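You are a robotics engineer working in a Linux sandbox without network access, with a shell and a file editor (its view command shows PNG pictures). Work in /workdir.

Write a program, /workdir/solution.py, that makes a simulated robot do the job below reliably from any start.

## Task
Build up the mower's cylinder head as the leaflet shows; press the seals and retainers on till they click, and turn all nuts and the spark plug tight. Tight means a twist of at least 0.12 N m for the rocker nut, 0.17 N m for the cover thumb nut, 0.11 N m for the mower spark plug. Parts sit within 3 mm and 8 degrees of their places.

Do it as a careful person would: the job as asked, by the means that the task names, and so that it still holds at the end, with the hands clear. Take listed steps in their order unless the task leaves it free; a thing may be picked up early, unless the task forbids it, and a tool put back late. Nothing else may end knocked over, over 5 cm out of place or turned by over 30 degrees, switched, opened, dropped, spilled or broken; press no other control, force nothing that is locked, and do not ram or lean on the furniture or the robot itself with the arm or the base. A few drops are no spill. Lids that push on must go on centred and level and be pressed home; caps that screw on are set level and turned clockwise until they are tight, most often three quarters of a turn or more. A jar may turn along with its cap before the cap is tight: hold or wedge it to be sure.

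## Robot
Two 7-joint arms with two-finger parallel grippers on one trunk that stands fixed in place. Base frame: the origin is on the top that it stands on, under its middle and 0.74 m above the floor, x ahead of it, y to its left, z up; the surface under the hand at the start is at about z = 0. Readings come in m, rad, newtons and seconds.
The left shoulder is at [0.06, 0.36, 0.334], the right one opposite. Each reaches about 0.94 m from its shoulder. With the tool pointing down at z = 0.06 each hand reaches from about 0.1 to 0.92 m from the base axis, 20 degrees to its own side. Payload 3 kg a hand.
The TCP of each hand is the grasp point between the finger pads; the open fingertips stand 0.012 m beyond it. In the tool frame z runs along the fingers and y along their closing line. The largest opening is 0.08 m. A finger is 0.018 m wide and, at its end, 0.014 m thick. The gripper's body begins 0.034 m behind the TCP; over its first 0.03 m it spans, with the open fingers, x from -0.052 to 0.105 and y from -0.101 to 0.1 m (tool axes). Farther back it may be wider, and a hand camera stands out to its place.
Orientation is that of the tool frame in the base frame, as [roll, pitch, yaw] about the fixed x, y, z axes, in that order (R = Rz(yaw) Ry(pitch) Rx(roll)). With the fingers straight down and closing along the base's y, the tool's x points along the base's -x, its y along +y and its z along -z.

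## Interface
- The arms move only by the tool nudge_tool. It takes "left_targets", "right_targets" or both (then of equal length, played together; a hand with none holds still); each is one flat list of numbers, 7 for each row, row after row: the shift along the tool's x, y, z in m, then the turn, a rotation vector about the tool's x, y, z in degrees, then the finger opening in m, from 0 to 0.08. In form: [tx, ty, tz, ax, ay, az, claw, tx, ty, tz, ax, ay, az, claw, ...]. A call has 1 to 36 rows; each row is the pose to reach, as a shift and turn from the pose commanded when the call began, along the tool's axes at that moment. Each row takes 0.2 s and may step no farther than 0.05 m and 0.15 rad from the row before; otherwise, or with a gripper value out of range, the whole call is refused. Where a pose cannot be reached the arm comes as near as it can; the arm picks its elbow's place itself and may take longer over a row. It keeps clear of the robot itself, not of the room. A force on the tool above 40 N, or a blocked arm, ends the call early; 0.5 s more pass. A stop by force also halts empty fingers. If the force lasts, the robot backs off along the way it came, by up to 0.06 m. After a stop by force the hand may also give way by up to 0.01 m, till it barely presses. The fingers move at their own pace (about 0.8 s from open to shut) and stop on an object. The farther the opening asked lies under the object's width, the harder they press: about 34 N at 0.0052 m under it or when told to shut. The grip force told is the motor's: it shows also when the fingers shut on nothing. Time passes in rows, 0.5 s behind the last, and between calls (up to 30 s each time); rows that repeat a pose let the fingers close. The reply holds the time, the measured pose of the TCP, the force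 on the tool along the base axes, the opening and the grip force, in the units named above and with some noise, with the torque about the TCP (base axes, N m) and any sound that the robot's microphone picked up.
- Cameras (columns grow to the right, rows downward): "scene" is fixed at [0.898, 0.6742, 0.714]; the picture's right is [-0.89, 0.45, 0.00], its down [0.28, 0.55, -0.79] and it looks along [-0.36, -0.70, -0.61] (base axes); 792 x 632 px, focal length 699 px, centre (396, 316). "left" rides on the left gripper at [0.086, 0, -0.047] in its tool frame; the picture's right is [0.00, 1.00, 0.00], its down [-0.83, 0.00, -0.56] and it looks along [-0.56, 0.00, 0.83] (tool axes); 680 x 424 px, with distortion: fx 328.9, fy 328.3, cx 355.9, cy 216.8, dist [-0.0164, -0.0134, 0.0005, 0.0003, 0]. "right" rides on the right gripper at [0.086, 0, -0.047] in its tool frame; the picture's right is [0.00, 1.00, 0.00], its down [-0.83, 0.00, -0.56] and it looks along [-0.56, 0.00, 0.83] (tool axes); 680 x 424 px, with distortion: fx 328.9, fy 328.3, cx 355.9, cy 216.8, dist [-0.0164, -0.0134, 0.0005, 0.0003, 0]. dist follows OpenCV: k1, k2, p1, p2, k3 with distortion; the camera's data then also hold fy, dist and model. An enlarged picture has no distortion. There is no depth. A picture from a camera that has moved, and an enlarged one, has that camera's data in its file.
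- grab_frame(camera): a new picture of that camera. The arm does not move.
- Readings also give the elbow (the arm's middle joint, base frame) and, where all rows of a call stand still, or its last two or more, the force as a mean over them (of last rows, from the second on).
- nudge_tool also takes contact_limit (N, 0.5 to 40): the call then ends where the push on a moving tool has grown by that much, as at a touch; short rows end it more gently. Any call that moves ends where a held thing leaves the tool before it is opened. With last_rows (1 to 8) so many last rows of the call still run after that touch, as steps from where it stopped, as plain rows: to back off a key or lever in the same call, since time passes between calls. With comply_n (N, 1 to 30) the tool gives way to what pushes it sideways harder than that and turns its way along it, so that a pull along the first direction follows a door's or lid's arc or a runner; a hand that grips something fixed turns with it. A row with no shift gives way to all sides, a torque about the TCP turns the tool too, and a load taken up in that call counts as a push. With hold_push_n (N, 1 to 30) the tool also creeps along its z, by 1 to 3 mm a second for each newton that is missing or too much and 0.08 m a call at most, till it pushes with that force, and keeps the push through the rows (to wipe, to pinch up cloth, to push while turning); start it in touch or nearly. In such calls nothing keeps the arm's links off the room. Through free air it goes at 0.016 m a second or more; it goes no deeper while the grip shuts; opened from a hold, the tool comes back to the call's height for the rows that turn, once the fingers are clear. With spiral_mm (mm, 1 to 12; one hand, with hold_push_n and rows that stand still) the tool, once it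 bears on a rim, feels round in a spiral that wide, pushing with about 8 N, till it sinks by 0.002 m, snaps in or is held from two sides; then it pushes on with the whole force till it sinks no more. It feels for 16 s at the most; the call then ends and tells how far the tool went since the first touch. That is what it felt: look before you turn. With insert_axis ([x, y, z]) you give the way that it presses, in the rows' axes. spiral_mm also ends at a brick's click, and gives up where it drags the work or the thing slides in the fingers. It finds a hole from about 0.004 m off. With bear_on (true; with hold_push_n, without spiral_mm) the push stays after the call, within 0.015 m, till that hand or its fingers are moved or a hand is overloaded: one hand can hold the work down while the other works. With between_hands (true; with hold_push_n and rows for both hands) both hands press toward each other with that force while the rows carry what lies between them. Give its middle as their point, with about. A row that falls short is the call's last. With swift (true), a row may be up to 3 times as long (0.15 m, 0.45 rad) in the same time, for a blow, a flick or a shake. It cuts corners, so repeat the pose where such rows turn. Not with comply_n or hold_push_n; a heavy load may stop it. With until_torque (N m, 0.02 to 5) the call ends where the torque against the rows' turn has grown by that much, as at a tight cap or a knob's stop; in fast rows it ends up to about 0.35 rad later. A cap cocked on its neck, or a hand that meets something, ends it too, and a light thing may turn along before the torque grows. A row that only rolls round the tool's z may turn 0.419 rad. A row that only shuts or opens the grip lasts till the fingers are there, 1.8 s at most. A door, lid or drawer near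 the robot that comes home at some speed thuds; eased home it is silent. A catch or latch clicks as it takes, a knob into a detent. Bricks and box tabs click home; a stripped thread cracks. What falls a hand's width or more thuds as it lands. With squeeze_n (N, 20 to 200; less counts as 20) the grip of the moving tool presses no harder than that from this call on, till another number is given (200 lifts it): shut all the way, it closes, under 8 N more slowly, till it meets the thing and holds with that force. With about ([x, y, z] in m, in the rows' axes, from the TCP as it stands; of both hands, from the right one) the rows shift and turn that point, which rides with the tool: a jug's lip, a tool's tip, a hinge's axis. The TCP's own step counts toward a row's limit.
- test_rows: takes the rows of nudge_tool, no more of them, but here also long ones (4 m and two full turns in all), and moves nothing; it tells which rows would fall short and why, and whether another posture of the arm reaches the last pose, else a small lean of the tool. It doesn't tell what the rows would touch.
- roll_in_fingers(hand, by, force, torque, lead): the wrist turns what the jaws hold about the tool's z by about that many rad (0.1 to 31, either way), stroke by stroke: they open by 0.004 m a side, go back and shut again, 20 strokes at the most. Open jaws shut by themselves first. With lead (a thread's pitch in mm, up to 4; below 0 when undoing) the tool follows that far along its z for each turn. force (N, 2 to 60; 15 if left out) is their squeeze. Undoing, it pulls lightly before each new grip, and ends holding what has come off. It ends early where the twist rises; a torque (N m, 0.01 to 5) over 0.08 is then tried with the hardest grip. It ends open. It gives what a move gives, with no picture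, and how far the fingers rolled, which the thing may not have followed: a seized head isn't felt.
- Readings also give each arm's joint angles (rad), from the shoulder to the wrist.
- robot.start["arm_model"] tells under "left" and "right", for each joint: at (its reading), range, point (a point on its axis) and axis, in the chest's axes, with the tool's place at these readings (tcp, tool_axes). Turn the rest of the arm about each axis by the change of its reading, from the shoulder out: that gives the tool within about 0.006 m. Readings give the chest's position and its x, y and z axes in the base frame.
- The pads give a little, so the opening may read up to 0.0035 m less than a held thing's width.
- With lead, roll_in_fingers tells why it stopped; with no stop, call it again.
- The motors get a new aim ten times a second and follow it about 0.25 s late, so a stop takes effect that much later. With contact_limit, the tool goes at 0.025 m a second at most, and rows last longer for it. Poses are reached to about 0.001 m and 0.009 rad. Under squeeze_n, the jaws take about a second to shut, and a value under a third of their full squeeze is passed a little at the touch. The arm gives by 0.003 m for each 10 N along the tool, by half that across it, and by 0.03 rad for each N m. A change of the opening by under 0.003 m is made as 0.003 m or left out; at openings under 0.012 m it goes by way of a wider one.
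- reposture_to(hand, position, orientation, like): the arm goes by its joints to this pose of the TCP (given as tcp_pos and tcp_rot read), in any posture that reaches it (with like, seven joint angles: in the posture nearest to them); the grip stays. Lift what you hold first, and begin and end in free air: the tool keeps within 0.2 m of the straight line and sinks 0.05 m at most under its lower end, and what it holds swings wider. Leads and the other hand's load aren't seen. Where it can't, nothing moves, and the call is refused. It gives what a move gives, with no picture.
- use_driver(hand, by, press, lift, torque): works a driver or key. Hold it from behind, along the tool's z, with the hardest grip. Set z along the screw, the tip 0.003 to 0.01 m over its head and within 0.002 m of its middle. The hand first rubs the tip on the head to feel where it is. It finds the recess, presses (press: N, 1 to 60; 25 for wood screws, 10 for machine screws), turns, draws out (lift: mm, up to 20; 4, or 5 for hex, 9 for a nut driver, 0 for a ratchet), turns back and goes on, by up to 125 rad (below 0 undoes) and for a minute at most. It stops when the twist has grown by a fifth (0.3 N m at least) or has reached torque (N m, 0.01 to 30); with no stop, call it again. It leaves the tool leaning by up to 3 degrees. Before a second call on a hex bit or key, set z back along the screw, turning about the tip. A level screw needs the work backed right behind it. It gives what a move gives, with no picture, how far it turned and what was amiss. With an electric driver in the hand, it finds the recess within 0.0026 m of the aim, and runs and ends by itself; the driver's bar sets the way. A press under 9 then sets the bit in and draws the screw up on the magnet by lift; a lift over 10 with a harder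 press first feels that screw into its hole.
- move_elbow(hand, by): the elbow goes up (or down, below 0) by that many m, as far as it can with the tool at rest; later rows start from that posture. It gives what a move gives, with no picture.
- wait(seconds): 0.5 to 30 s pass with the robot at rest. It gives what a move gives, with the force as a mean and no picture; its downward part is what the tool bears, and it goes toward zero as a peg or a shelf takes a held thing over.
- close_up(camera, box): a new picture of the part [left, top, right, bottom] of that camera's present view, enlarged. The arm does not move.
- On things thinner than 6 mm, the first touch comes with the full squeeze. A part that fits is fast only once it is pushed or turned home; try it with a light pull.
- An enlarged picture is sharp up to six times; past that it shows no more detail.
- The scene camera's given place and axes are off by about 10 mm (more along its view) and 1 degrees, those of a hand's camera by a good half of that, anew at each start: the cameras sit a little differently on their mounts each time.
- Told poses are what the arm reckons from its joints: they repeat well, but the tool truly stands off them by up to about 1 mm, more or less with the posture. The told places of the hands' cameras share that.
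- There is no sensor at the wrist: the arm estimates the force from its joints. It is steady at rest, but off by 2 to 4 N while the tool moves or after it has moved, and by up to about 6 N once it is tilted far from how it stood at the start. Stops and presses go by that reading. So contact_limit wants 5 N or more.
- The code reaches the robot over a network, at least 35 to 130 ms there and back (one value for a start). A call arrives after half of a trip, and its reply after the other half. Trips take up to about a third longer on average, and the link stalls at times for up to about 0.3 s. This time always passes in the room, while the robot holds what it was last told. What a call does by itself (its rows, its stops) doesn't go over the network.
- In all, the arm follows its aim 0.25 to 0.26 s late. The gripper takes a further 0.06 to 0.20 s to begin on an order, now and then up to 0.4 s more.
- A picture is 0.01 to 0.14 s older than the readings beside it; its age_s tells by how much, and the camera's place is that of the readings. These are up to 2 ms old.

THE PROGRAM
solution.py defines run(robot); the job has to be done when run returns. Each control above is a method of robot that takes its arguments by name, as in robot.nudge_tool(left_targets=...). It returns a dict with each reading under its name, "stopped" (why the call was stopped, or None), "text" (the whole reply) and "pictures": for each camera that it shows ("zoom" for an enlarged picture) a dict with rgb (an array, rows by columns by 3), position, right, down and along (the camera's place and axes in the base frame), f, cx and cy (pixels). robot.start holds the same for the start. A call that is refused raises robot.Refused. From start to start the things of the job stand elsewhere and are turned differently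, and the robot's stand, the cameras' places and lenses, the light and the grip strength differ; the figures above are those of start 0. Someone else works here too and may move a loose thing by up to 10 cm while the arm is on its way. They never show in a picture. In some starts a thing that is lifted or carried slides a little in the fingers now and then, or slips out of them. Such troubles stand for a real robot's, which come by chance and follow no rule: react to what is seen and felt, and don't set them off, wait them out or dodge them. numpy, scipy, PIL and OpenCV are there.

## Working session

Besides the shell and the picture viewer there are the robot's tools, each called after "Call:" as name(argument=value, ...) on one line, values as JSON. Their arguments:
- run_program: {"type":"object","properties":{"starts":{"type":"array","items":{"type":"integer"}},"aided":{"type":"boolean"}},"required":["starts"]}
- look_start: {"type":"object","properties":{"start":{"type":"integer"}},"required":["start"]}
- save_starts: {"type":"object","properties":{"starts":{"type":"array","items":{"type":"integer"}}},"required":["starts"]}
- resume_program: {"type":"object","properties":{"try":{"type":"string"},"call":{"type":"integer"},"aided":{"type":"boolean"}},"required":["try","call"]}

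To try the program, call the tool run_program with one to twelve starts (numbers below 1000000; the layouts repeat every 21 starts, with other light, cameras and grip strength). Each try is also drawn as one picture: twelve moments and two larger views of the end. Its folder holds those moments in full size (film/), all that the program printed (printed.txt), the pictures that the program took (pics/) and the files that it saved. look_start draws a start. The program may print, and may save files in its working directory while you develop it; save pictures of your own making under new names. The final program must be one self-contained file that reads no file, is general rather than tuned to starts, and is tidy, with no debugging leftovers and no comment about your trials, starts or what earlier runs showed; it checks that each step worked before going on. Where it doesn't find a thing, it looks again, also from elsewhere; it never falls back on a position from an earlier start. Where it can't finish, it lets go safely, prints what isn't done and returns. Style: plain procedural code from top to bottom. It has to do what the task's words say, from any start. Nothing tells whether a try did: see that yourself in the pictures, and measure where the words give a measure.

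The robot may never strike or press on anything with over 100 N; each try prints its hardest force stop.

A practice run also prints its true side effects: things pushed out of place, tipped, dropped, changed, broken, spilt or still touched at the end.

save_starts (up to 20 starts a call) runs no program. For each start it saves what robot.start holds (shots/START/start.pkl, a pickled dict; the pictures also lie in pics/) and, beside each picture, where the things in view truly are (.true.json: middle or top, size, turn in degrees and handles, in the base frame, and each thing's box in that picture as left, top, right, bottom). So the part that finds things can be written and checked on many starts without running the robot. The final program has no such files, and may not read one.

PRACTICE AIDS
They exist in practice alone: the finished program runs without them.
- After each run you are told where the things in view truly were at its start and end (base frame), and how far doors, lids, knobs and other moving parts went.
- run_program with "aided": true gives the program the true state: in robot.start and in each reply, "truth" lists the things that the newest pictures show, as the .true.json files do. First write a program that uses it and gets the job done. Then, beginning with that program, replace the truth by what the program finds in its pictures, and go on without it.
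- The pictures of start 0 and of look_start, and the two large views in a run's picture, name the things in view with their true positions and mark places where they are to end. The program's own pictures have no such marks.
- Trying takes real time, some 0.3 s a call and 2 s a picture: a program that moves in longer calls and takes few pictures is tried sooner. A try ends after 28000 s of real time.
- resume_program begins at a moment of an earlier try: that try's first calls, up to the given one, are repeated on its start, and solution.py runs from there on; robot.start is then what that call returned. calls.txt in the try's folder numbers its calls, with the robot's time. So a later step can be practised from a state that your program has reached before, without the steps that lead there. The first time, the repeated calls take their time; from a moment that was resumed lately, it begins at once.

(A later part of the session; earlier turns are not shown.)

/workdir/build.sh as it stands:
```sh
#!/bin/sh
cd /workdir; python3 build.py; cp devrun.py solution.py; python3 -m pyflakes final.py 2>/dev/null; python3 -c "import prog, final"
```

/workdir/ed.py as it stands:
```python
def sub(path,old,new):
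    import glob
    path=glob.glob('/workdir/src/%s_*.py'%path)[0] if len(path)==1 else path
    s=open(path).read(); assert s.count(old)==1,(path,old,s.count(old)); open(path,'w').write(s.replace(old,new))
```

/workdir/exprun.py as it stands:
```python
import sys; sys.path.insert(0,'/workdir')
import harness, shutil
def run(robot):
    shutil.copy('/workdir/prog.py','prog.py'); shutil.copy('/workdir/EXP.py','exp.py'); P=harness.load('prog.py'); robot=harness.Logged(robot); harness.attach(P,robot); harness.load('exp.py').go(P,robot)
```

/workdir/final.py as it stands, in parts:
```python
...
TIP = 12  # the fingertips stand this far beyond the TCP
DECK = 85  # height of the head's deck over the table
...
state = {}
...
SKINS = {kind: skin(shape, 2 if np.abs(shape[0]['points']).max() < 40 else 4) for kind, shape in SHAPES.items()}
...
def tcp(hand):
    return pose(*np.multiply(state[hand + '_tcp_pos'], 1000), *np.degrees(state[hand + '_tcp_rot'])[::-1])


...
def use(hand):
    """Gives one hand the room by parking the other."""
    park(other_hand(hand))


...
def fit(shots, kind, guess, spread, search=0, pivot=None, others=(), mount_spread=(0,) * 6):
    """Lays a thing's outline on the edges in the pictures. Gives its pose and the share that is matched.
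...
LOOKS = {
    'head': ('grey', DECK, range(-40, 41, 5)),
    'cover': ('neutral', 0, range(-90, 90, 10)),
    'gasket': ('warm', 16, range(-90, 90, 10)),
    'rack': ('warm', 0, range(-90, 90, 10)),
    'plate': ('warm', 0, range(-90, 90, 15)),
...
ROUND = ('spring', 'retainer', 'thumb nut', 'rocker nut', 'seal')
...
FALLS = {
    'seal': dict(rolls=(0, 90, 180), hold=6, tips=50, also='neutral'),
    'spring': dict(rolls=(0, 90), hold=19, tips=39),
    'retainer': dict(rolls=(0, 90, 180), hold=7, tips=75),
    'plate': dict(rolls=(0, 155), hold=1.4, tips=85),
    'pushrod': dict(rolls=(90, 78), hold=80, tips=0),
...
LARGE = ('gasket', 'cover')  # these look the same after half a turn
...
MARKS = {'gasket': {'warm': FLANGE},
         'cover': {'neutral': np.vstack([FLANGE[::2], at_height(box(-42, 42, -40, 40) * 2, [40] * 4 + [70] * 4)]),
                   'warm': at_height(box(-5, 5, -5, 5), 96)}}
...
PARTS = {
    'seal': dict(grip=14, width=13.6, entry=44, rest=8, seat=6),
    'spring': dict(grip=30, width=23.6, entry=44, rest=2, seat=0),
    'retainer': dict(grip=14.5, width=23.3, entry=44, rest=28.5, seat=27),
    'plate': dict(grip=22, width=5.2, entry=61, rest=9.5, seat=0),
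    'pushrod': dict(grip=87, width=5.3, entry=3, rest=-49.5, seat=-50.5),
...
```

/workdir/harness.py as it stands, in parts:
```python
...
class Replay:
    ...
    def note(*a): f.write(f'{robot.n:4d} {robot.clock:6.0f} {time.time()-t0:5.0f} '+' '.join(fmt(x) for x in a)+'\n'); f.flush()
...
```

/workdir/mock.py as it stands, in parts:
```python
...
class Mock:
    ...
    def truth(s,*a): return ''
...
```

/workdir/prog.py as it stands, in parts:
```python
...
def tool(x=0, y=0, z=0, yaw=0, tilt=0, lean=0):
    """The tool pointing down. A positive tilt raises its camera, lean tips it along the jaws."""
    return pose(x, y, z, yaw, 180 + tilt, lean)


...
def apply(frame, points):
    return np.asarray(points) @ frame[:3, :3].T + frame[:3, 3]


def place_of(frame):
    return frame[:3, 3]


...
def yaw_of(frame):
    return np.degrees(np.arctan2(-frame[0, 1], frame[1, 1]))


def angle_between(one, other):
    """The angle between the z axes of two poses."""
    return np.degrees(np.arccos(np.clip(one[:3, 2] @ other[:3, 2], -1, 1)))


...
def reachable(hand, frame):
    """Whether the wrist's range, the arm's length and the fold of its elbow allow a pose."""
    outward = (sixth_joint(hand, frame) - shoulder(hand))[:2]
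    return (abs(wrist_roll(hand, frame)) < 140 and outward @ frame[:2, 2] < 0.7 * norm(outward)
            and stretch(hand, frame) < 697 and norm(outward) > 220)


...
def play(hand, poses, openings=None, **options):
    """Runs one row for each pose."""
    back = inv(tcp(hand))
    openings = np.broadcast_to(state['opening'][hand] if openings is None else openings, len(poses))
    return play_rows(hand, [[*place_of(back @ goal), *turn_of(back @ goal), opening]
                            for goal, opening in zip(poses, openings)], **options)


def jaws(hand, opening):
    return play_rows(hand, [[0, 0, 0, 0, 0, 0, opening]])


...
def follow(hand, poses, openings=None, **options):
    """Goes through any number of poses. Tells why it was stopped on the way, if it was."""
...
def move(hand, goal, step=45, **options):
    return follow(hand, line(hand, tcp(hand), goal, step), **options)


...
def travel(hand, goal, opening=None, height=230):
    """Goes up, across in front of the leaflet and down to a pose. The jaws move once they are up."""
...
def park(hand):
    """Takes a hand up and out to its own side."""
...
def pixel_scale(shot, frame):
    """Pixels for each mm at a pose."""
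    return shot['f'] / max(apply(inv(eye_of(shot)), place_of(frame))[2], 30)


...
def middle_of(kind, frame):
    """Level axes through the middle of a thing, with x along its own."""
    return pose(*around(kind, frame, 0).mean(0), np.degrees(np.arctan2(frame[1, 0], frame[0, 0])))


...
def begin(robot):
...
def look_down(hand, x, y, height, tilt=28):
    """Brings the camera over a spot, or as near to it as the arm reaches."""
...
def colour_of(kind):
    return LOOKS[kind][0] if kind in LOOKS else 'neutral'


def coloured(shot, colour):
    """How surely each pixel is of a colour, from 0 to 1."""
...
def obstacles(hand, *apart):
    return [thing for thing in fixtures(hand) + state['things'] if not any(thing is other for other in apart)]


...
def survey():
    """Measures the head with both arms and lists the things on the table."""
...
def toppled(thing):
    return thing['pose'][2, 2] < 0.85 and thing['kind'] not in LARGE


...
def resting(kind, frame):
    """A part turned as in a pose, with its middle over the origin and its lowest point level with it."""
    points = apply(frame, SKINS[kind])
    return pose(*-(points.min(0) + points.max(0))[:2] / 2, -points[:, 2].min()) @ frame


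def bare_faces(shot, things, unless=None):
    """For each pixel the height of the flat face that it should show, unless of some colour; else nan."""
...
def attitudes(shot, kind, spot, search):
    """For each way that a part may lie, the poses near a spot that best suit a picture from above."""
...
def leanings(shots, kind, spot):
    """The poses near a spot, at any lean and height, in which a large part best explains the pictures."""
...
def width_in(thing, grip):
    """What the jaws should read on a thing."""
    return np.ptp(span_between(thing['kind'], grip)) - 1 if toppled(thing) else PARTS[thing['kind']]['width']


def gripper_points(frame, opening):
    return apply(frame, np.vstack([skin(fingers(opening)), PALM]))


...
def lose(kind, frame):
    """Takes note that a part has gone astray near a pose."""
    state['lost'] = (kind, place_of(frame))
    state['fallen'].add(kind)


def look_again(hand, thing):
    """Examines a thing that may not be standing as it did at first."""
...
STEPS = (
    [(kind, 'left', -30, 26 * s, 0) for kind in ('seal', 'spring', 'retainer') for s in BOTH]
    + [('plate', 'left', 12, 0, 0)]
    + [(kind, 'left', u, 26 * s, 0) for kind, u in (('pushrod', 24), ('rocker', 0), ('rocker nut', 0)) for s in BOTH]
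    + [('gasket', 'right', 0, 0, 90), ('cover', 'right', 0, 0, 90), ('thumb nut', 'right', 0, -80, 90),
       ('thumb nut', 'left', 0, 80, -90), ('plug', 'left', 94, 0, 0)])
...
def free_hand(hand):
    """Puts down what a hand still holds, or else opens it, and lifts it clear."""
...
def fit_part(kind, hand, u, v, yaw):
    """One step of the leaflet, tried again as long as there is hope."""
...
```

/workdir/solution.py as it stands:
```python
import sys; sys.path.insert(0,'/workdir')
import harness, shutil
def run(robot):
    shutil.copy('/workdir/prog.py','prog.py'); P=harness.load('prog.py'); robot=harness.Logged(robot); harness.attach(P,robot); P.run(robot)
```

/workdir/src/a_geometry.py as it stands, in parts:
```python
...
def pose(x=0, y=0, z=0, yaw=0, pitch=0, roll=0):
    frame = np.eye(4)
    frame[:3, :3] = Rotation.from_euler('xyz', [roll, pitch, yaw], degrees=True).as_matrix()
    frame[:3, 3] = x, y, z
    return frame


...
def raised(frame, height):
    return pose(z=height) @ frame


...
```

```bash
cd /workdir && cp src_v5/a_geometry.py src/a_geometry.py && python3 - <<'E'
from ed import sub
sub('e',"flat='table')","flat=True)")
sub('e','''def bare_faces(shot, things, unless=None):
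    """For each pixel the height of the flat face that it should show, unless of some colour; else nan."""''','''def bare_faces(shot, things):
    """For each pixel the height of the flat face that it should show, or nan at and near all else."""''')
sub('e',"        if piece.get('flat') not in (None, unless):","        if piece.get('flat'):")
sub('d',"    return LOOKS[kind][0] if kind in LOOKS else 'neutral'","    return LOOKS[kind][0] if kind in LOOKS else 'warm' if kind == 'board' else 'neutral'")
sub('e','''    things = [thing for thing in obstacles(shots[0]['hand']) if thing['kind'] != kind]
    evidence = [(shot, marks, coloured(shot, colour) * np.where(np.isnan(bare_faces(shot, things, colour)), 0.4, 1),
                 pixel_scale(shot, pose(*spot))) for shot in shots for colour, marks in MARKS[kind].items()]
''','''    evidence = []
    for shot, (colour, marks) in product(shots, MARKS[kind].items()):
        lookalikes = [thing for thing in obstacles(shot['hand'])
                      if thing['kind'] != kind and (colour_of(thing['kind']) == 'warm') == (colour == 'warm')]
        signs = coloured(shot, colour) * np.where(bare_faces(shot, lookalikes) < spot[2] + 3, 1, 0.35)
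        evidence.append((shot, marks, signs, pixel_scale(shot, pose(*spot))))
''')
sub('e',"    return guesses[:6]","    return guesses[:10]")
sub('e',"    guesses = attitudes(shots[0], kind, spot, search) + (leanings(shots, kind, spot) if kind in LARGE else [])","    guesses = leanings(shots, kind, spot) if kind in LARGE else attitudes(shots[0], kind, spot, search)")
sub('e','''# lifts: how high it may lie, borne by the board's ribs. least: the share of its outline that must match.
''','')
sub('e',"    'gasket': dict(rolls=(0,), lifts=(0, 8, 16), least=0.7),\n    'cover': dict(rolls=(0,), lifts=(0, 8), least=0.6),\n","")
sub('e','''    for roll, lift in product(FALLS[kind]['rolls'], FALLS[kind].get('lifts', [0])):
        lying = raised(resting(kind, pose(roll=roll)), lift)
        step = 360 if kind in ROUND and roll % 180 == 0 else 4 if kind in LARGE + ('pushrod',) else 10
        rated = []
        for yaw in range(0, 180 if kind in LARGE else 360, step):''','''    for roll in FALLS[kind]['rolls']:
        lying = resting(kind, pose(roll=roll))
        step = 360 if kind in ROUND and roll % 180 == 0 else 4 if kind == 'pushrod' else 10
        rated = []
        for yaw in range(0, 360, step):''')
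sub('e','''    merit = match + 0.5 * min(colour, 0.7) - 0.8 - 0.05 * np.clip(abs(afloat) - 1.2, 0, 3) * (kind not in LARGE)
    if match < FALLS[kind].get('least', 0):
        merit = min(merit, 0)
''','''    merit = match + 0.5 * min(colour, 0.7) - 0.8 - 0.05 * np.clip(abs(afloat) - 1.2, 0, 3)
    if kind in LARGE:
        merit = match - 0.68 - 60 / (length + 1)
''')
sub('e',"if other['kind'] not in FALLS or distance","if other['kind'] not in PARTS or distance")
E
./build.sh; python3 t40.py | cut -c1-200
```

```text
0 gasket 1 1.3s rank 7 score -197 match 0.35 [ 314. -384.   75.] yaw 33 tilt 109 [317, -375, 18], 111.0, 0, [16, 20]) [0.33 0.41 0.37 0.44 0.3  0.37 0.41 0.35 0.3  0.36]
1 gasket 2 2.1s rank 0 score 635 match 0.94 [ 316. -376.   19.] yaw 21 tilt 2 [317, -375, 18], 111.0, 0, [16, 20]) [0.94 0.93 0.94 0.93 0.55 0.9  0.52 0.59 0.47 0.91]
2 gasket 3 2.8s rank 4 score 1034 match 0.95 [ 402. -246.   20.] yaw 6 tilt 1 [401, -246, 18], 96.0, 0, [16, 20]) [0.93 0.95 0.95 0.95 0.95 0.42 0.35 0.44 0.34 0.3 ]
3 gasket 3 3.0s rank 1 score 1030 match 0.95 [ 401. -246.   19.] yaw 6 tilt 1 [401, -246, 18], 96.0, 0, [16, 20]) [0.87 0.95 0.94 0.94 0.91 0.87 0.39 0.93 0.95 0.33]
4 gasket 3 2.7s rank 5 score 1168 match 0.99 [ 402. -246.   19.] yaw 6 tilt 1 [401, -246, 18], 96.0, 0, [16, 20]) [0.98 0.99 0.98 0.98 0.97 0.99 0.44 0.75 0.33 0.34]
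5 gasket 3 2.8s rank 1 score 1009 match 0.95 [ 402. -246.   19.] yaw 6 tilt 1 [401, -246, 18], 96.0, 0, [16, 20]) [0.92 0.95 0.93 0.93 0.46 0.47 0.92 0.33 0.33 0.33]
6 gasket 3 2.8s rank 4 score 1157 match 0.98 [ 405. -245.   19.] yaw 6 tilt 0 [404, -245, 18], 96.0, 0, [16, 20]) [0.98 0.98 0.98 0.98 0.98 0.43 0.29 0.37 0.34 0.97]
7 gasket 3 3.0s rank 2 score 1136 match 0.98 [ 405. -245.   19.] yaw 6 tilt 1 [404, -245, 18], 96.0, 0, [16, 20]) [0.5  0.97 0.98 0.97 0.32 0.32 0.37 0.34 0.34 0.57]
8 gasket 3 2.8s rank 1 score 1073 match 0.96 [ 405. -245.   19.] yaw 6 tilt 1 [404, -245, 18], 96.0, 0, [16, 20]) [0.81 0.96 0.93 0.95 0.41 0.88 0.54 0.36 0.3  0.29]
9 gasket 2 2.2s rank 0 score 600 match 0.93 [ 394. -314.   19.] yaw 175 tilt 1 [394, -313, 18], 85.0, 0, [16, 20]) [0.93 0.93 0.92 0.91 0.55 0.46 0.6  0.4  0.34 0.91]
10 gasket 3 2.7s rank 4 score 1093 match 0.97 [ 394. -313.   19.] yaw 175 tilt 1 [394, -313, 18], 85.0, 0, [16, 20]) [0.91 0.95 0.94 0.9  0.97 0.93 0.65 0.61 0.6  0.78]
11 cover 3 2.8s rank 0 score 539 match 0.98 [ 605. -335.   50.] yaw 178 tilt 0 [605, -334, 49], 88.0, 0, [0, 97]) [0.98 0.97 0.59 0.56 0.26 0.38 0.57 0.31 0.98 0.43]
12 cover 3 2.9s rank 0 score 439 match 0.93 [ 605. -384.   50.] yaw 169 tilt 0 [604, -385, 49], 79.0, 0, [0, 97]) [0.93 0.93 0.54 0.56 0.48 0.29 0.93 0.18 0.37 0.92]
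13 cover 3 2.8s rank 0 score 322 match 0.98 [ 568. -257.   49.] yaw 179 tilt 0 [568, -258, 49], 90.0, 0, [0, 97]) [0.98 0.27 0.16 0.3  0.34 0.27 0.25 0.29 0.32 0.27]
14 cover 3 2.6s rank 6 score 519 match 0.97 [ 567. -258.   49.] yaw 0 tilt 1 [568, -258, 49], 90.0, 0, [0, 97]) [0.96 0.96 0.5  0.96 0.55 0.52 0.97 0.28 0.39 0.27]
15 cover 3 2.6s rank 1 score 352 match 0.88 [ 568. -258.   50.] yaw 0 tilt 1 [568, -258, 49], 90.0, 0, [0, 97]) [0.88 0.88 0.55 0.88 0.76 0.88 0.35 0.3  0.23 0.26]
16 cover 3 2.8s rank 1 score 496 match 0.96 [ 604. -410.   49.] yaw 0 tilt 0 [605, -411, 49], 90.0, 0, [0, 97]) [0.96 0.96 0.58 0.96 0.3  0.57 0.38 0.34 0.34 0.25]
17 gasket 3 2.6s rank 4 score 792 match 0.89 [ 410. -164.   13.] yaw 179 tilt 7 [411, -164, 12], 89.0, 6, [0, 25]) [0.86 0.87 0.87 0.85 0.89 0.85 0.46 0.41 0.53 0.35]
18 gasket 3 2.4s rank 2 score 727 match 0.88 [ 410. -164.   13.] yaw 179 tilt 7 [411, -164, 12], 89.0, 6, [0, 25]) [0.87 0.86 0.88 0.87 0.86 0.87 0.58 0.36 0.55 0.37]
19 gasket 3 2.5s rank 2 score 747 match 0.88 [ 411. -163.   13.] yaw 179 tilt 7 [411, -163, 12], 89.0, 6, [0, 24]) [0.87 0.87 0.88 0.87 0.87 0.38 0.5  0.49 0.28 0.37]
20 gasket 3 2.6s rank 8 score 887 match 0.92 [ 411. -163.   13.] yaw 179 tilt 7 [411, -163, 12], 89.0, 6, [0, 24]) [0.85 0.86 0.84 0.86 0.9  0.53 0.88 0.69 0.92 0.36]
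21 gasket 3 2.4s rank 2 score 831 match 0.90 [ 411. -163.   12.] yaw 179 tilt 6 [411, -163, 12], 89.0, 6, [0, 24]) [0.9  0.89 0.9  0.46 0.51 0.88 0.54 0.32 0.37 0.45]
22 gasket 3 2.7s rank 5 score 1075 match 0.96 [ 411. -163.   13.] yaw 179 tilt 7 [411, -163, 12], 89.0, 6, [0, 24]) [0.95 0.96 0.93 0.85 0.67 0.96 0.85 0.34 0.5  0.21]
23 cover 3 2.7s rank 5 score 541 match 0.95 [ 605. -385.   49.] yaw 25 tilt 0 [605, -384, 49], 115.0, 0, [0, 97]) [0.95 0.95 0.95 0.48 0.95 0.95 0.32 0.26 0.28 0.31]
24 cover 3 2.4s rank 1 score 451 match 0.95 [ 604. -384.   49.] yaw 171 tilt 0 [604, -384, 49], 81.0, 0, [0, 97]) [0.95 0.95 0.95 0.44 0.24 0.33 0.23 0.28 0.64 0.25]
25 cover 3 2.6s rank 2 score 509 match 0.96 [ 606. -435.   49.] yaw 169 tilt 0 [606, -435, 49], 79.0, 0, [0, 97]) [0.96 0.95 0.96 0.51 0.48 0.31 0.95 0.29 0.31 0.22]
26 gasket 3 2.8s rank 1 score 1082 match 0.97 [ 410. -171.   18.] yaw 0 tilt 0 [410, -170, 18], 90.0, 0, [16, 20]) [0.54 0.97 0.93 0.95 0.62 0.56 0.96 0.51 0.43 0.35]
27 gasket 3 2.7s rank 6 score 1018 match 0.95 [ 412. -171.   19.] yaw 0 tilt 1 [412, -170, 18], 90.0, 0, [16, 20]) [0.93 0.55 0.94 0.94 0.51 0.52 0.95 0.36 0.35 0.32]
28 cover 3 2.7s rank 0 score 487 match 0.95 [ 606. -285.   49.] yaw 163 tilt 0 [606, -285, 49], 72.0, 0, [0, 97]) [0.95 0.95 0.95 0.53 0.54 0.35 0.21 0.34 0.22 0.3 ]
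29 gasket 3 2.6s rank 4 score 961 match 0.93 [ 400. -247.   18.] yaw 6 tilt 0 [400, -247, 18], 96.0, 0, [16, 20]) [0.58 0.67 0.89 0.93 0.93 0.92 0.63 0.33 0.27 0.41]
30 gasket 3 2.7s rank 3 score 889 match 0.92 [ 400. -247.   20.] yaw 6 tilt 1 [400, -247, 18], 96.0, 0, [16, 20]) [0.51 0.57 0.92 0.92 0.89 0.42 0.48 0.35 0.33 0.35]
31 cover 3 2.6s rank 2 score 464 match 0.94 [ 586. -368.   50.] yaw 175 tilt 0 [585, -368, 49], 85.0, 0, [0, 97]) [0.94 0.94 0.94 0.51 0.94 0.94 0.33 0.27 0.22 0.29]
32 cover 3 2.6s rank 0 score 476 match 0.95 [ 586. -368.   50.] yaw 175 tilt 0 [585, -368, 49], 85.0, 0, [0, 97]) [0.95 0.54 0.48 0.26 0.51 0.35 0.24 0.42 0.49 0.36]
33 gasket 3 2.7s rank 5 score -172 match 0.56 [408. -49.  71.] yaw 172 tilt 35 [414, -54, 104], 90.0, 0, [102, 106]) [0.43 0.4  0.51 0.48 0.46 0.56 0.35 0.47 0.47 0.4 ]
34 gasket 3 2.7s rank 1 score 766 match 0.94 [414. -54. 104.] yaw 0 tilt 0 [414, -54, 104], 90.0, 0, [102, 106]) [0.94 0.94 0.36 0.49 0.47 0.55 0.31 0.37 0.36 0.46]
35 gasket 3 2.9s rank 1 score -100 match 0.61 [406. -30.  67.] yaw 166 tilt 49 [414, -54, 104], 90.0, 0, [102, 106]) [0.48 0.61 0.43 0.56 0.43 0.47 0.54 0.21 0.33 0.44]
36 gasket 1 1.3s rank 6 score 295 match 0.98 [414. -53. 105.] yaw 0 tilt 2 [414, -54, 104], 90.0, 0, [102, 106]) [0.96 0.97 0.96 0.84 0.12 0.7  0.98 0.93 0.96 0.4 ]
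37 gasket 1 1.2s rank 3 score 272 match 0.93 [414. -54. 105.] yaw 0 tilt 1 [414, -54, 104], 90.0, 0, [102, 106]) [0.91 0.93 0.91 0.93 0.26 0.83 0.87 0.55 0.68 0.09]
38 gasket 3 2.8s rank 0 score -380 match 0.39 [418. -79.  94.] yaw 170 tilt 37 [414, -54, 104], 90.0, 0, [102, 106]) [0.39 0.33 0.32 0.23 0.32 0.15 0.12 0.21 0.26 0.27]
39 gasket 3 2.8s rank 2 score -194 match 0.47 [ 425. -124.  137.] yaw 19 tilt 51 [414, -54, 104], 90.0, 0, [102, 106]) [0.53 0.36 0.47 0.33 0.28 0.2  0.27 0.24 0.25 0.32]
40 gasket 1 1.2s rank 5 score 251 match 0.92 [414. -53. 103.] yaw 0 tilt 1 [414, -54, 104], 90.0, 0, [102, 106]) [0.88 0.86 0.88 0.91 0.9  0.92 0.76 0.81 0.6  0.91]
41 gasket 1 1.2s rank 0 score 252 match 0.94 [414. -52. 105.] yaw 180 tilt 3 [414, -54, 104], 90.0, 0, [102, 106]) [0.94 0.91 0.82 0.9  0.81 0.89 0.49 0.17 0.89 0.65]
42 gasket 1 1.3s rank 2 score 267 match 0.93 [414. -53. 104.] yaw 0 tilt 0 [414, -54, 104], 90.0, 0, [102, 106]) [0.9  0.89 0.93 0.92 0.24 0.83 0.88 0.52 0.43 0.62]
43 gasket 1 1.2s rank 2 score 263 match 0.92 [414. -54. 104.] yaw 0 tilt 1 [414, -54, 104], 90.0, 0, [102, 106]) [0.91 0.88 0.92 0.91 0.86 0.88 0.91 0.54 0.41 0.86]
44 gasket 1 1.2s rank 1 score 229 match 0.90 [415. -53. 105.] yaw 0 tilt 4 [414, -54, 104], 90.0, 0, [102, 106]) [0.84 0.9  0.84 0.84 0.86 0.81 0.43 0.36 0.89 0.9 ]
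45 gasket 1 1.2s rank 1 score 262 match 0.93 [414. -53. 106.] yaw 1 tilt 2 [414, -54, 104], 90.0, 0, [102, 106]) [0.88 0.93 0.9  0.85 0.8  0.9  0.43 0.48 0.9  0.43]
46 gasket 1 1.1s rank 0 score 276 match 0.95 [414. -52. 105.] yaw 180 tilt 3 [414, -54, 104], 90.0, 0, [102, 106]) [0.95 0.89 0.88 0.94 0.91 0.87 0.78 0.84 0.2  0.36]
47 cover 3 2.6s rank 5 score 539 match 0.98 [ 605. -335.   49.] yaw 178 tilt 0 [605, -336, 49], 88.0, 0, [0, 97]) [0.97 0.97 0.97 0.52 0.53 0.98 0.49 0.24 0.47 0.97]
48 cover 3 2.7s rank 7 score 516 match 0.95 [ 612. -405.   49.] yaw 14 tilt 0 [613, -405, 49], 104.0, 0, [0, 97]) [0.94 0.94 0.94 0.46 0.93 0.95 0.95 0.95 0.95 0.43]
49 cover 3 2.5s rank 7 score 477 match 0.94 [ 612. -405.   49.] yaw 14 tilt 0 [613, -405, 49], 104.0, 0, [0, 97]) [0.94 0.93 0.9  0.92 0.56 0.32 0.94 0.94 0.37 0.31]
50 cover 3 2.7s rank 0 score 507 match 0.96 [ 605. -385.   49.] yaw 179 tilt 0 [605, -386, 49], 89.0, 0, [0, 97]) [0.96 0.96 0.5  0.26 0.4  0.48 0.46 0.51 0.85 0.27]
51 cover 3 2.6s rank 6 score 560 match 0.96 [ 605. -385.   49.] yaw 25 tilt 0 [604, -385, 49], 115.0, 0, [0, 97]) [0.95 0.95 0.51 0.6  0.53 0.96 0.96 0.51 0.29 0.33]
52 cover 3 2.6s rank 2 score 539 match 0.98 [ 606. -385.   49.] yaw 169 tilt 0 [605, -385, 49], 79.0, 0, [0, 97]) [0.98 0.98 0.98 0.5  0.47 0.98 0.25 0.35 0.35 0.24]
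53 gasket 3 2.7s rank 1 score 932 match 0.93 [ 397. -164.   65.] yaw 37 tilt 36 [397, -164, 64], 127.0, 37, [-2, 130]) [0.93 0.93 0.93 0.93 0.51 0.23 0.27 0.26 0.31 0.29]
54 gasket 3 2.6s rank 7 score -551 match 0.22 [383. 221.  79.] yaw 61 tilt 115 [397, -164, 64], 127.0, 37, [-2, 130]) [0.19 0.15 0.15 0.22 0.16 0.15 0.19 0.22 0.13 0.16]
55 gasket 3 2.7s rank 5 score -481 match 0.26 [394. 204.  90.] yaw 164 tilt 86 [397, -164, 64], 127.0, 37, [-2, 130]) [0.18 0.18 0.21 0.2  0.3  0.26 0.23 0.15 0.15 0.12]
56 gasket 2 1.9s rank 4 score 628 match 0.94 [ 397. -164.   65.] yaw 37 tilt 36 [397, -164, 64], 127.0, 37, [-2, 130]) [0.94 0.94 0.7  0.94 0.94 0.94 0.94 0.22 0.25 0.22]
57 gasket 3 2.4s rank 0 score 984 match 0.94 [ 397. -163.   65.] yaw 37 tilt 36 [397, -164, 64], 127.0, 37, [-2, 130]) [0.94 0.93 0.94 0.95 0.94 0.86 0.42 0.51 0.34 0.35]
58 gasket 3 2.6s rank 6 score -490 match 0.26 [398. 203.  89.] yaw 22 tilt 86 [397, -164, 64], 127.0, 37, [-2, 130]) [0.13 0.19 0.24 0.24 0.14 0.26 0.26 0.28 0.27 0.16]
59 gasket 3 2.6s rank 3 score -460 match 0.29 [385. 221.  77.] yaw 48 tilt 111 [397, -164, 64], 127.0, 37, [-2, 130]) [0.16 0.21 0.16 0.29 0.16 0.14 0.2  0.19 0.16 0.16]
60 gasket 1 1.3s rank 0 score 280 match 0.93 [ 397. -163.   66.] yaw 37 tilt 37 [397, -164, 64], 127.0, 37, [-2, 130]) [0.93 0.43 0.15 0.39 0.93 0.93 0.93 0.37 0.61 0.25]
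61 gasket 3 2.6s rank 0 score 979 match 0.94 [ 397. -163.   65.] yaw 37 tilt 36 [397, -164, 64], 127.0, 37, [-2, 130]) [0.94 0.94 0.94 0.94 0.94 0.6  0.61 0.51 0.27 0.27]
62 gasket 3 2.6s rank 7 score -542 match 0.20 [384. 219.  77.] yaw 50 tilt 113 [397, -164, 64], 127.0, 37, [-2, 130]) [0.13 0.19 0.13 0.16 0.13 0.21 0.11 0.2  0.14 0.13]
63 gasket 1 1.2s rank 0 score 287 match 0.94 [ 397. -164.   67.] yaw 37 tilt 37 [397, -164, 64], 127.0, 37, [-2, 130]) [0.94 0.44 0.94 0.43 0.4  0.33 0.91 0.67 0.41 0.32]
64 gasket 3 2.5s rank 7 score -493 match 0.25 [395. 205.  90.] yaw 170 tilt 87 [397, -164, 64], 127.0, 37, [-2, 130]) [0.17 0.17 0.24 0.14 0.13 0.23 0.29 0.25 0.31 0.21]
65 gasket 3 2.5s rank 0 score 1004 match 0.95 [ 397. -163.   65.] yaw 37 tilt 37 [397, -164, 64], 127.0, 37, [-2, 130]) [0.95 0.95 0.95 0.67 0.79 0.66 0.26 0.24 0.6  0.28]
66 gasket 3 2.5s rank 6 score 927 match 0.93 [ 397. -163.   65.] yaw 37 tilt 36 [397, -164, 64], 127.0, 37, [-2, 130]) [0.93 0.93 0.92 0.93 0.92 0.92 0.93 0.59 0.45 0.4 ]
```

```bash
cd /workdir && python3 - <<'E'
from ed import sub
sub('e','''    frame, match = fit(shots, kind, guess, spread, 2, middle_of(kind, guess), others)
''','''    frame, match = fit(shots, kind, guess, spread, 2, middle_of(kind, guess), others)
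    if kind in LARGE and angle_between(frame, pose()) < 2:
        frame = pose(*place_of(frame), yaw_of(frame))
''')
sub('e',"merit = match - 0.68 - 60 / (length + 1)","merit = match - 0.7 - 60 / (length + 1)")
sub('f','''def grips(kind, awkward):''','''def gasket_grips(awkward):
    """Grips across a long side. For the fingertips to reach under it, the hand must lean off the rocker nuts."""
    found = []
    for strip, s, (lean, tips, cost) in product(BOTH, BOTH, GASKET_HOLDS[:None if awkward else 5]):
        for along, tilt in product((0, 5, -5, 14, -14, 28, -28), (0, 20, -20, 40, -40)) if awkward else [(0, 0)]:
            if awkward or strip == s or lean == 0:
                grip = tool(54 * strip, along, tips, 90 * s, lean=-lean * strip * s) @ pose(pitch=tilt) @ pose(z=-TIP)
                found.append((grip, cost + 2 * (strip != s) + abs(along) / 8 + abs(tilt) / 10))
    return found


def grips(kind, awkward):''')
sub('f','''    if kind == 'gasket':
        return [(tool(54 * strip, along, height - 12 - lean / 8, 90 * s, lean=-lean * strip * s) @ pose(z=-12),
                 abs(along) / 4 + 2 * (strip != s) + lean)
                for strip in BOTH for s in BOTH for along in (0, 12, -12, 24, -24) for lean in (0, 5, 10, 15, 25)]
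''','''    if kind == 'gasket':
        return gasket_grips(awkward)
''')
sub('f','''TILTS = {''','''# For the gasket: the tool's lean, the height of the fingertips over its foot, and a cost.
GASKET_HOLDS = [(11, -5.3, 0), (0, 0.5, 14), (5, -0.1, 17), (12, -1, 20), (22, -2.5, 20), (0, -6, 2), (35, -5, 8)]
TILTS = {''')
sub('f',"               if reachable(hand, frame @ grip) and width_in(thing, grip) < 71]",
"               if angle_between(frame @ grip, tool()) < 55 and reachable(hand, frame @ grip)\n               and width_in(thing, grip) < 71]")
sub('f','''def close_on(hand, thing, goal):''','''def drawn_back(goal, way):
    """A tool pose some way before a grip: as nearly over it as it can be with the part between the jaws."""
    upward = [0, 0, 1] - goal[2, 1] * goal[:3, 1]
    return pose(*(way * upward / norm(upward))) @ goal


def close_on(hand, thing, goal):''')
sub('f',"    move(hand, raised(goal, 28))\n","    move(hand, drawn_back(goal, 28))\n")
sub('f',"travel(hand, raised(frame @ grip, 50), opening,","travel(hand, drawn_back(frame @ grip, 50), opening,")
sub('f','''    covered = any(fitted == 'cover' for fitted, _ in state['fitted'])
    return DECK + (101 if covered else 69) + PARTS[kind]['grip'] + 18
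''','''    covered = any(fitted == 'cover' for fitted, _ in state['fitted'])
    load, hang = state['load'], PARTS[kind]['grip']
    if load:
        hang = max(hang, -(apply(load['held'], SKINS[load['kind']]) @ tcp(load['hand'])[2, :3]).min())
    return DECK + (101 if covered else 69) + hang + 18
''')
sub('f','''    if not toppled(origin):
        return [pose(yaw=-yaw_of(inv(held)))] * 2
''','''    if not toppled(origin):
        frame = pose(yaw=-yaw_of(inv(held)))
        return raised(frame, max(0, 0.3 - gripper_points(frame @ inv(held), 30)[:, 2].min())), frame
''')
sub('f','''    use(hand)
    look_down(hand, *spot[:2], 440)
''','''    if kind in LARGE and look_again(hand, dict(kind=kind, pose=pose(*spot))):
        return
    use(hand)
    look_down(hand, *spot[:2], 440)
''')
sub('g',"            lose(load['kind'], tcp(hand))","            lose(load['kind'], tcp(hand) @ load['held'])")
sub('g',"    lifts = np.arange(0, part['entry'] - part['seat'] + 5, 7)","    lifts = [0] if kind in LARGE else np.arange(0, part['entry'] - part['seat'] + 5, 7)")
sub('g',"            if match > least and colour > 0.15:","            if match > least and colour > 0.15 and kind not in LARGE:")
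sub('g',"        if state['offered']:\n            use(hand)","        if state['offered'] or state['lost'] and norm((state['lost'][1] - place_of(seat))[:2]) < 70:\n            use(hand)")
E
./build.sh; python3 mock.py c 0 1 2 3 4 5 6 7 8 9 2>&1 | cut -c1-400
```

```text
The cylinder head is built up.
0 calls 391 clock 972 cpu 42 [] []
The cylinder head is built up.
1 calls 400 clock 978 cpu 41 ['cover right', 'cover [605.0 -385.0 0.0]'] []
The cylinder head is built up.
2 calls 412 clock 1009 cpu 67 ['spring left', 'spring [455.0 190.0 0.0]', 'rocker nut left', 'rocker nut [380.0 265.0 0.0]'] []
The cylinder head is built up.
3 calls 403 clock 996 cpu 47 ['cover right', 'cover [605.0 -385.0 0.0]'] []
The cylinder head is built up.
4 calls 394 clock 979 cpu 44 [] []
The cylinder head is built up.
5 calls 409 clock 993 cpu 129 ['seal left', 'seal [430.0 190.0 0.0]', 'cover right', 'cover [605.0 -385.0 0.0]'] [('stretch', 'pushrod', 221), ('stretch', 'pushrod', 222)]
The cylinder head is built up.
6 calls 391 clock 978 cpu 37 [] [('stretch', 'pushrod', 222)]
The cylinder head is built up.
7 calls 400 clock 981 cpu 39 ['cover right', 'cover [605.0 -210.0 0.0]'] []
The cylinder head is built up.
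8 calls 391 clock 975 cpu 43 [] []
The cylinder head is built up.
9 calls 391 clock 983 cpu 48 [] []
```

```bash
cd /workdir && (python3 mock.py v 0 1 2 3 4 5 6 7 8 9 > m1.txt 2>&1 & python3 mock.py v 10 11 12 13 14 15 16 17 18 19 > m2.txt 2>&1; wait); cat m1.txt m2.txt | grep -E "plan gasket|calls|make room (cover|thumb|gasket)|TROUBLE" | cut -c1-150
```

```text
225 506 plan gasket 101.00 11.00 23.90
0 calls 391 clock 972 cpu 4 [] []
224 499 make room cover right
235 518 plan gasket 96.00 11.00 23.90
1 calls 400 clock 978 cpu 3 ['cover right', 'cover [605.0 -385.0 0.0]'] []
246 542 plan gasket -80.00 0.00 23.90
2 calls 412 clock 1009 cpu 31 ['spring left', 'spring [455.0 190.0 0.0]', 'rocker nut left', 'rocker nut [380.0 265.0 0.0]'] []
226 518 make room cover right
237 537 plan gasket 90.00 11.00 23.90
3 calls 403 clock 996 cpu 8 ['cover right', 'cover [605.0 -385.0 0.0]'] []
227 512 plan gasket 57.00 11.00 23.90
4 calls 394 clock 979 cpu 5 [] []
234 516 make room cover right
245 535 plan gasket 77.00 11.00 23.90
5 calls 409 clock 993 cpu 95 ['seal left', 'seal [430.0 190.0 0.0]', 'cover right', 'cover [605.0 -385.0 0.0]'] [('stretch', 'pushrod', 221), ('stretc
226 515 plan gasket 58.00 11.00 23.90
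6 calls 391 clock 978 cpu 2 [] [('stretch', 'pushrod', 222)]
225 506 make room cover right
236 525 plan gasket 95.00 11.00 23.90
7 calls 400 clock 981 cpu 3 ['cover right', 'cover [605.0 -210.0 0.0]'] []
225 509 plan gasket 111.00 11.00 23.90
8 calls 391 clock 975 cpu 4 [] []
224 511 plan gasket 108.00 11.00 23.90
9 calls 391 clock 983 cpu 9 [] []
223 504 make room cover right
234 522 plan gasket 83.00 0.00 23.90
10 calls 400 clock 981 cpu 3 ['cover right', 'cover [605.0 -385.0 0.0]'] []
224 510 plan gasket 116.00 11.00 23.90
11 calls 391 clock 978 cpu 7 [] []
226 515 make room cover right
237 533 plan gasket 96.00 11.00 23.90
12 calls 403 clock 994 cpu 4 ['cover right', 'cover [605.0 -460.0 0.0]'] [('stretch', 'pushrod', 221), ('stretch', 'pushrod', 222)]
235 524 plan gasket 93.00 11.00 23.90
13 calls 400 clock 988 cpu 58 ['seal left', 'seal [580.0 15.0 0.0]'] [('stretch', 'pushrod', 222)]
234 516 plan gasket -77.00 0.00 23.90
303 689 make room thumb nut right
14 calls 412 clock 1014 cpu 39 ['plate left', 'plate [605.0 15.0 0.0]', 'thumb nut right', 'thumb nut [555.0 -185.0 0.0]'] []
224 498 make room cover right
235 517 plan gasket 90.00 11.00 23.90
15 calls 400 clock 976 cpu 4 ['cover right', 'cover [605.0 -285.0 0.0]'] [('stretch', 'pushrod', 221), ('stretch', 'pushrod', 222)]
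228 517 plan gasket 110.00 11.00 23.90
16 calls 394 clock 986 cpu 7 [] []
226 510 plan gasket 111.00 11.00 23.90
17 calls 394 clock 982 cpu 6 [] []
18 calls 2 clock 4 cpu 0 [] []
235 521 plan gasket 96.00 11.00 23.90
19 calls 400 clock 985 cpu 53 ['spring left', 'spring [530.0 90.0 0.0]'] []
```

```bash
cd /workdir && cat > exp5.py <<'E'
"""the whole job, with parts let go of on purpose on their way to the head, to practise the recovery"""
import numpy as np,os,re,sys,harness,traceback
from numpy.linalg import inv,norm
def plan(rng,P):
    d={13:2,14:1+(rng.random()<.4),int(rng.integers(15,18)):1}
    d[int(rng.integers(0,13))]=1
    return d
def go(P,robot):
    S=P.state; seed=int(re.findall(r'start(\d+)',os.getcwd()+' start0')[0]); rng=np.random.default_rng(seed)
    todo=plan(rng,P); cur=[0]; follow=P.follow
    def dropping(hand,poses,openings=None,**o):
        f=sys._getframe(1)
        if f.f_code.co_name=='travel' and f.f_back.f_code.co_name=='set_on' and len(poses)>6 and todo.get(cur[0],0)>0 and not S['offered']:
            todo[cur[0]]-=1; k=int(rng.integers(3,min(14,len(poses)-2)+1)); w=S['load']['width']+12
            P.play(hand,poses[:k+2],[0 if i<k else w for i in range(k+2)][:len(poses)])
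            P.note('LETGO',S['load']['kind'],k,len(poses),P.tcp(hand)[:3,3]); P.jaws(hand,0); return 'let go'
        return follow(hand,poses,openings,**o)
    P.follow=dropping
    P.begin(robot); S['wanted']={s[0] for s in P.STEPS}; P.survey()
    for i,step in enumerate(P.STEPS):
        cur[0]=i; S['wanted']={s[0] for s in P.STEPS[i:]}; P.note('STEP',*step)
        try: P.fit_part(*step)
        except P.SETBACKS as e:
            P.note('FAILED',step[0],e,robot.truth(step[0],True)); S['lost']=None
            for h in P.HANDS: P.free_hand(h)
            if step[0] in('cover','plate'): break
            S['things']=[t for t in S['things'] if not t.get('stray')]; S['fallen']=set()
    for h in P.HANDS: P.free_hand(h); P.park(h)
E
sed 's/EXP/exp5/' exprun.py > solution.py
```

```text
(no output)
```

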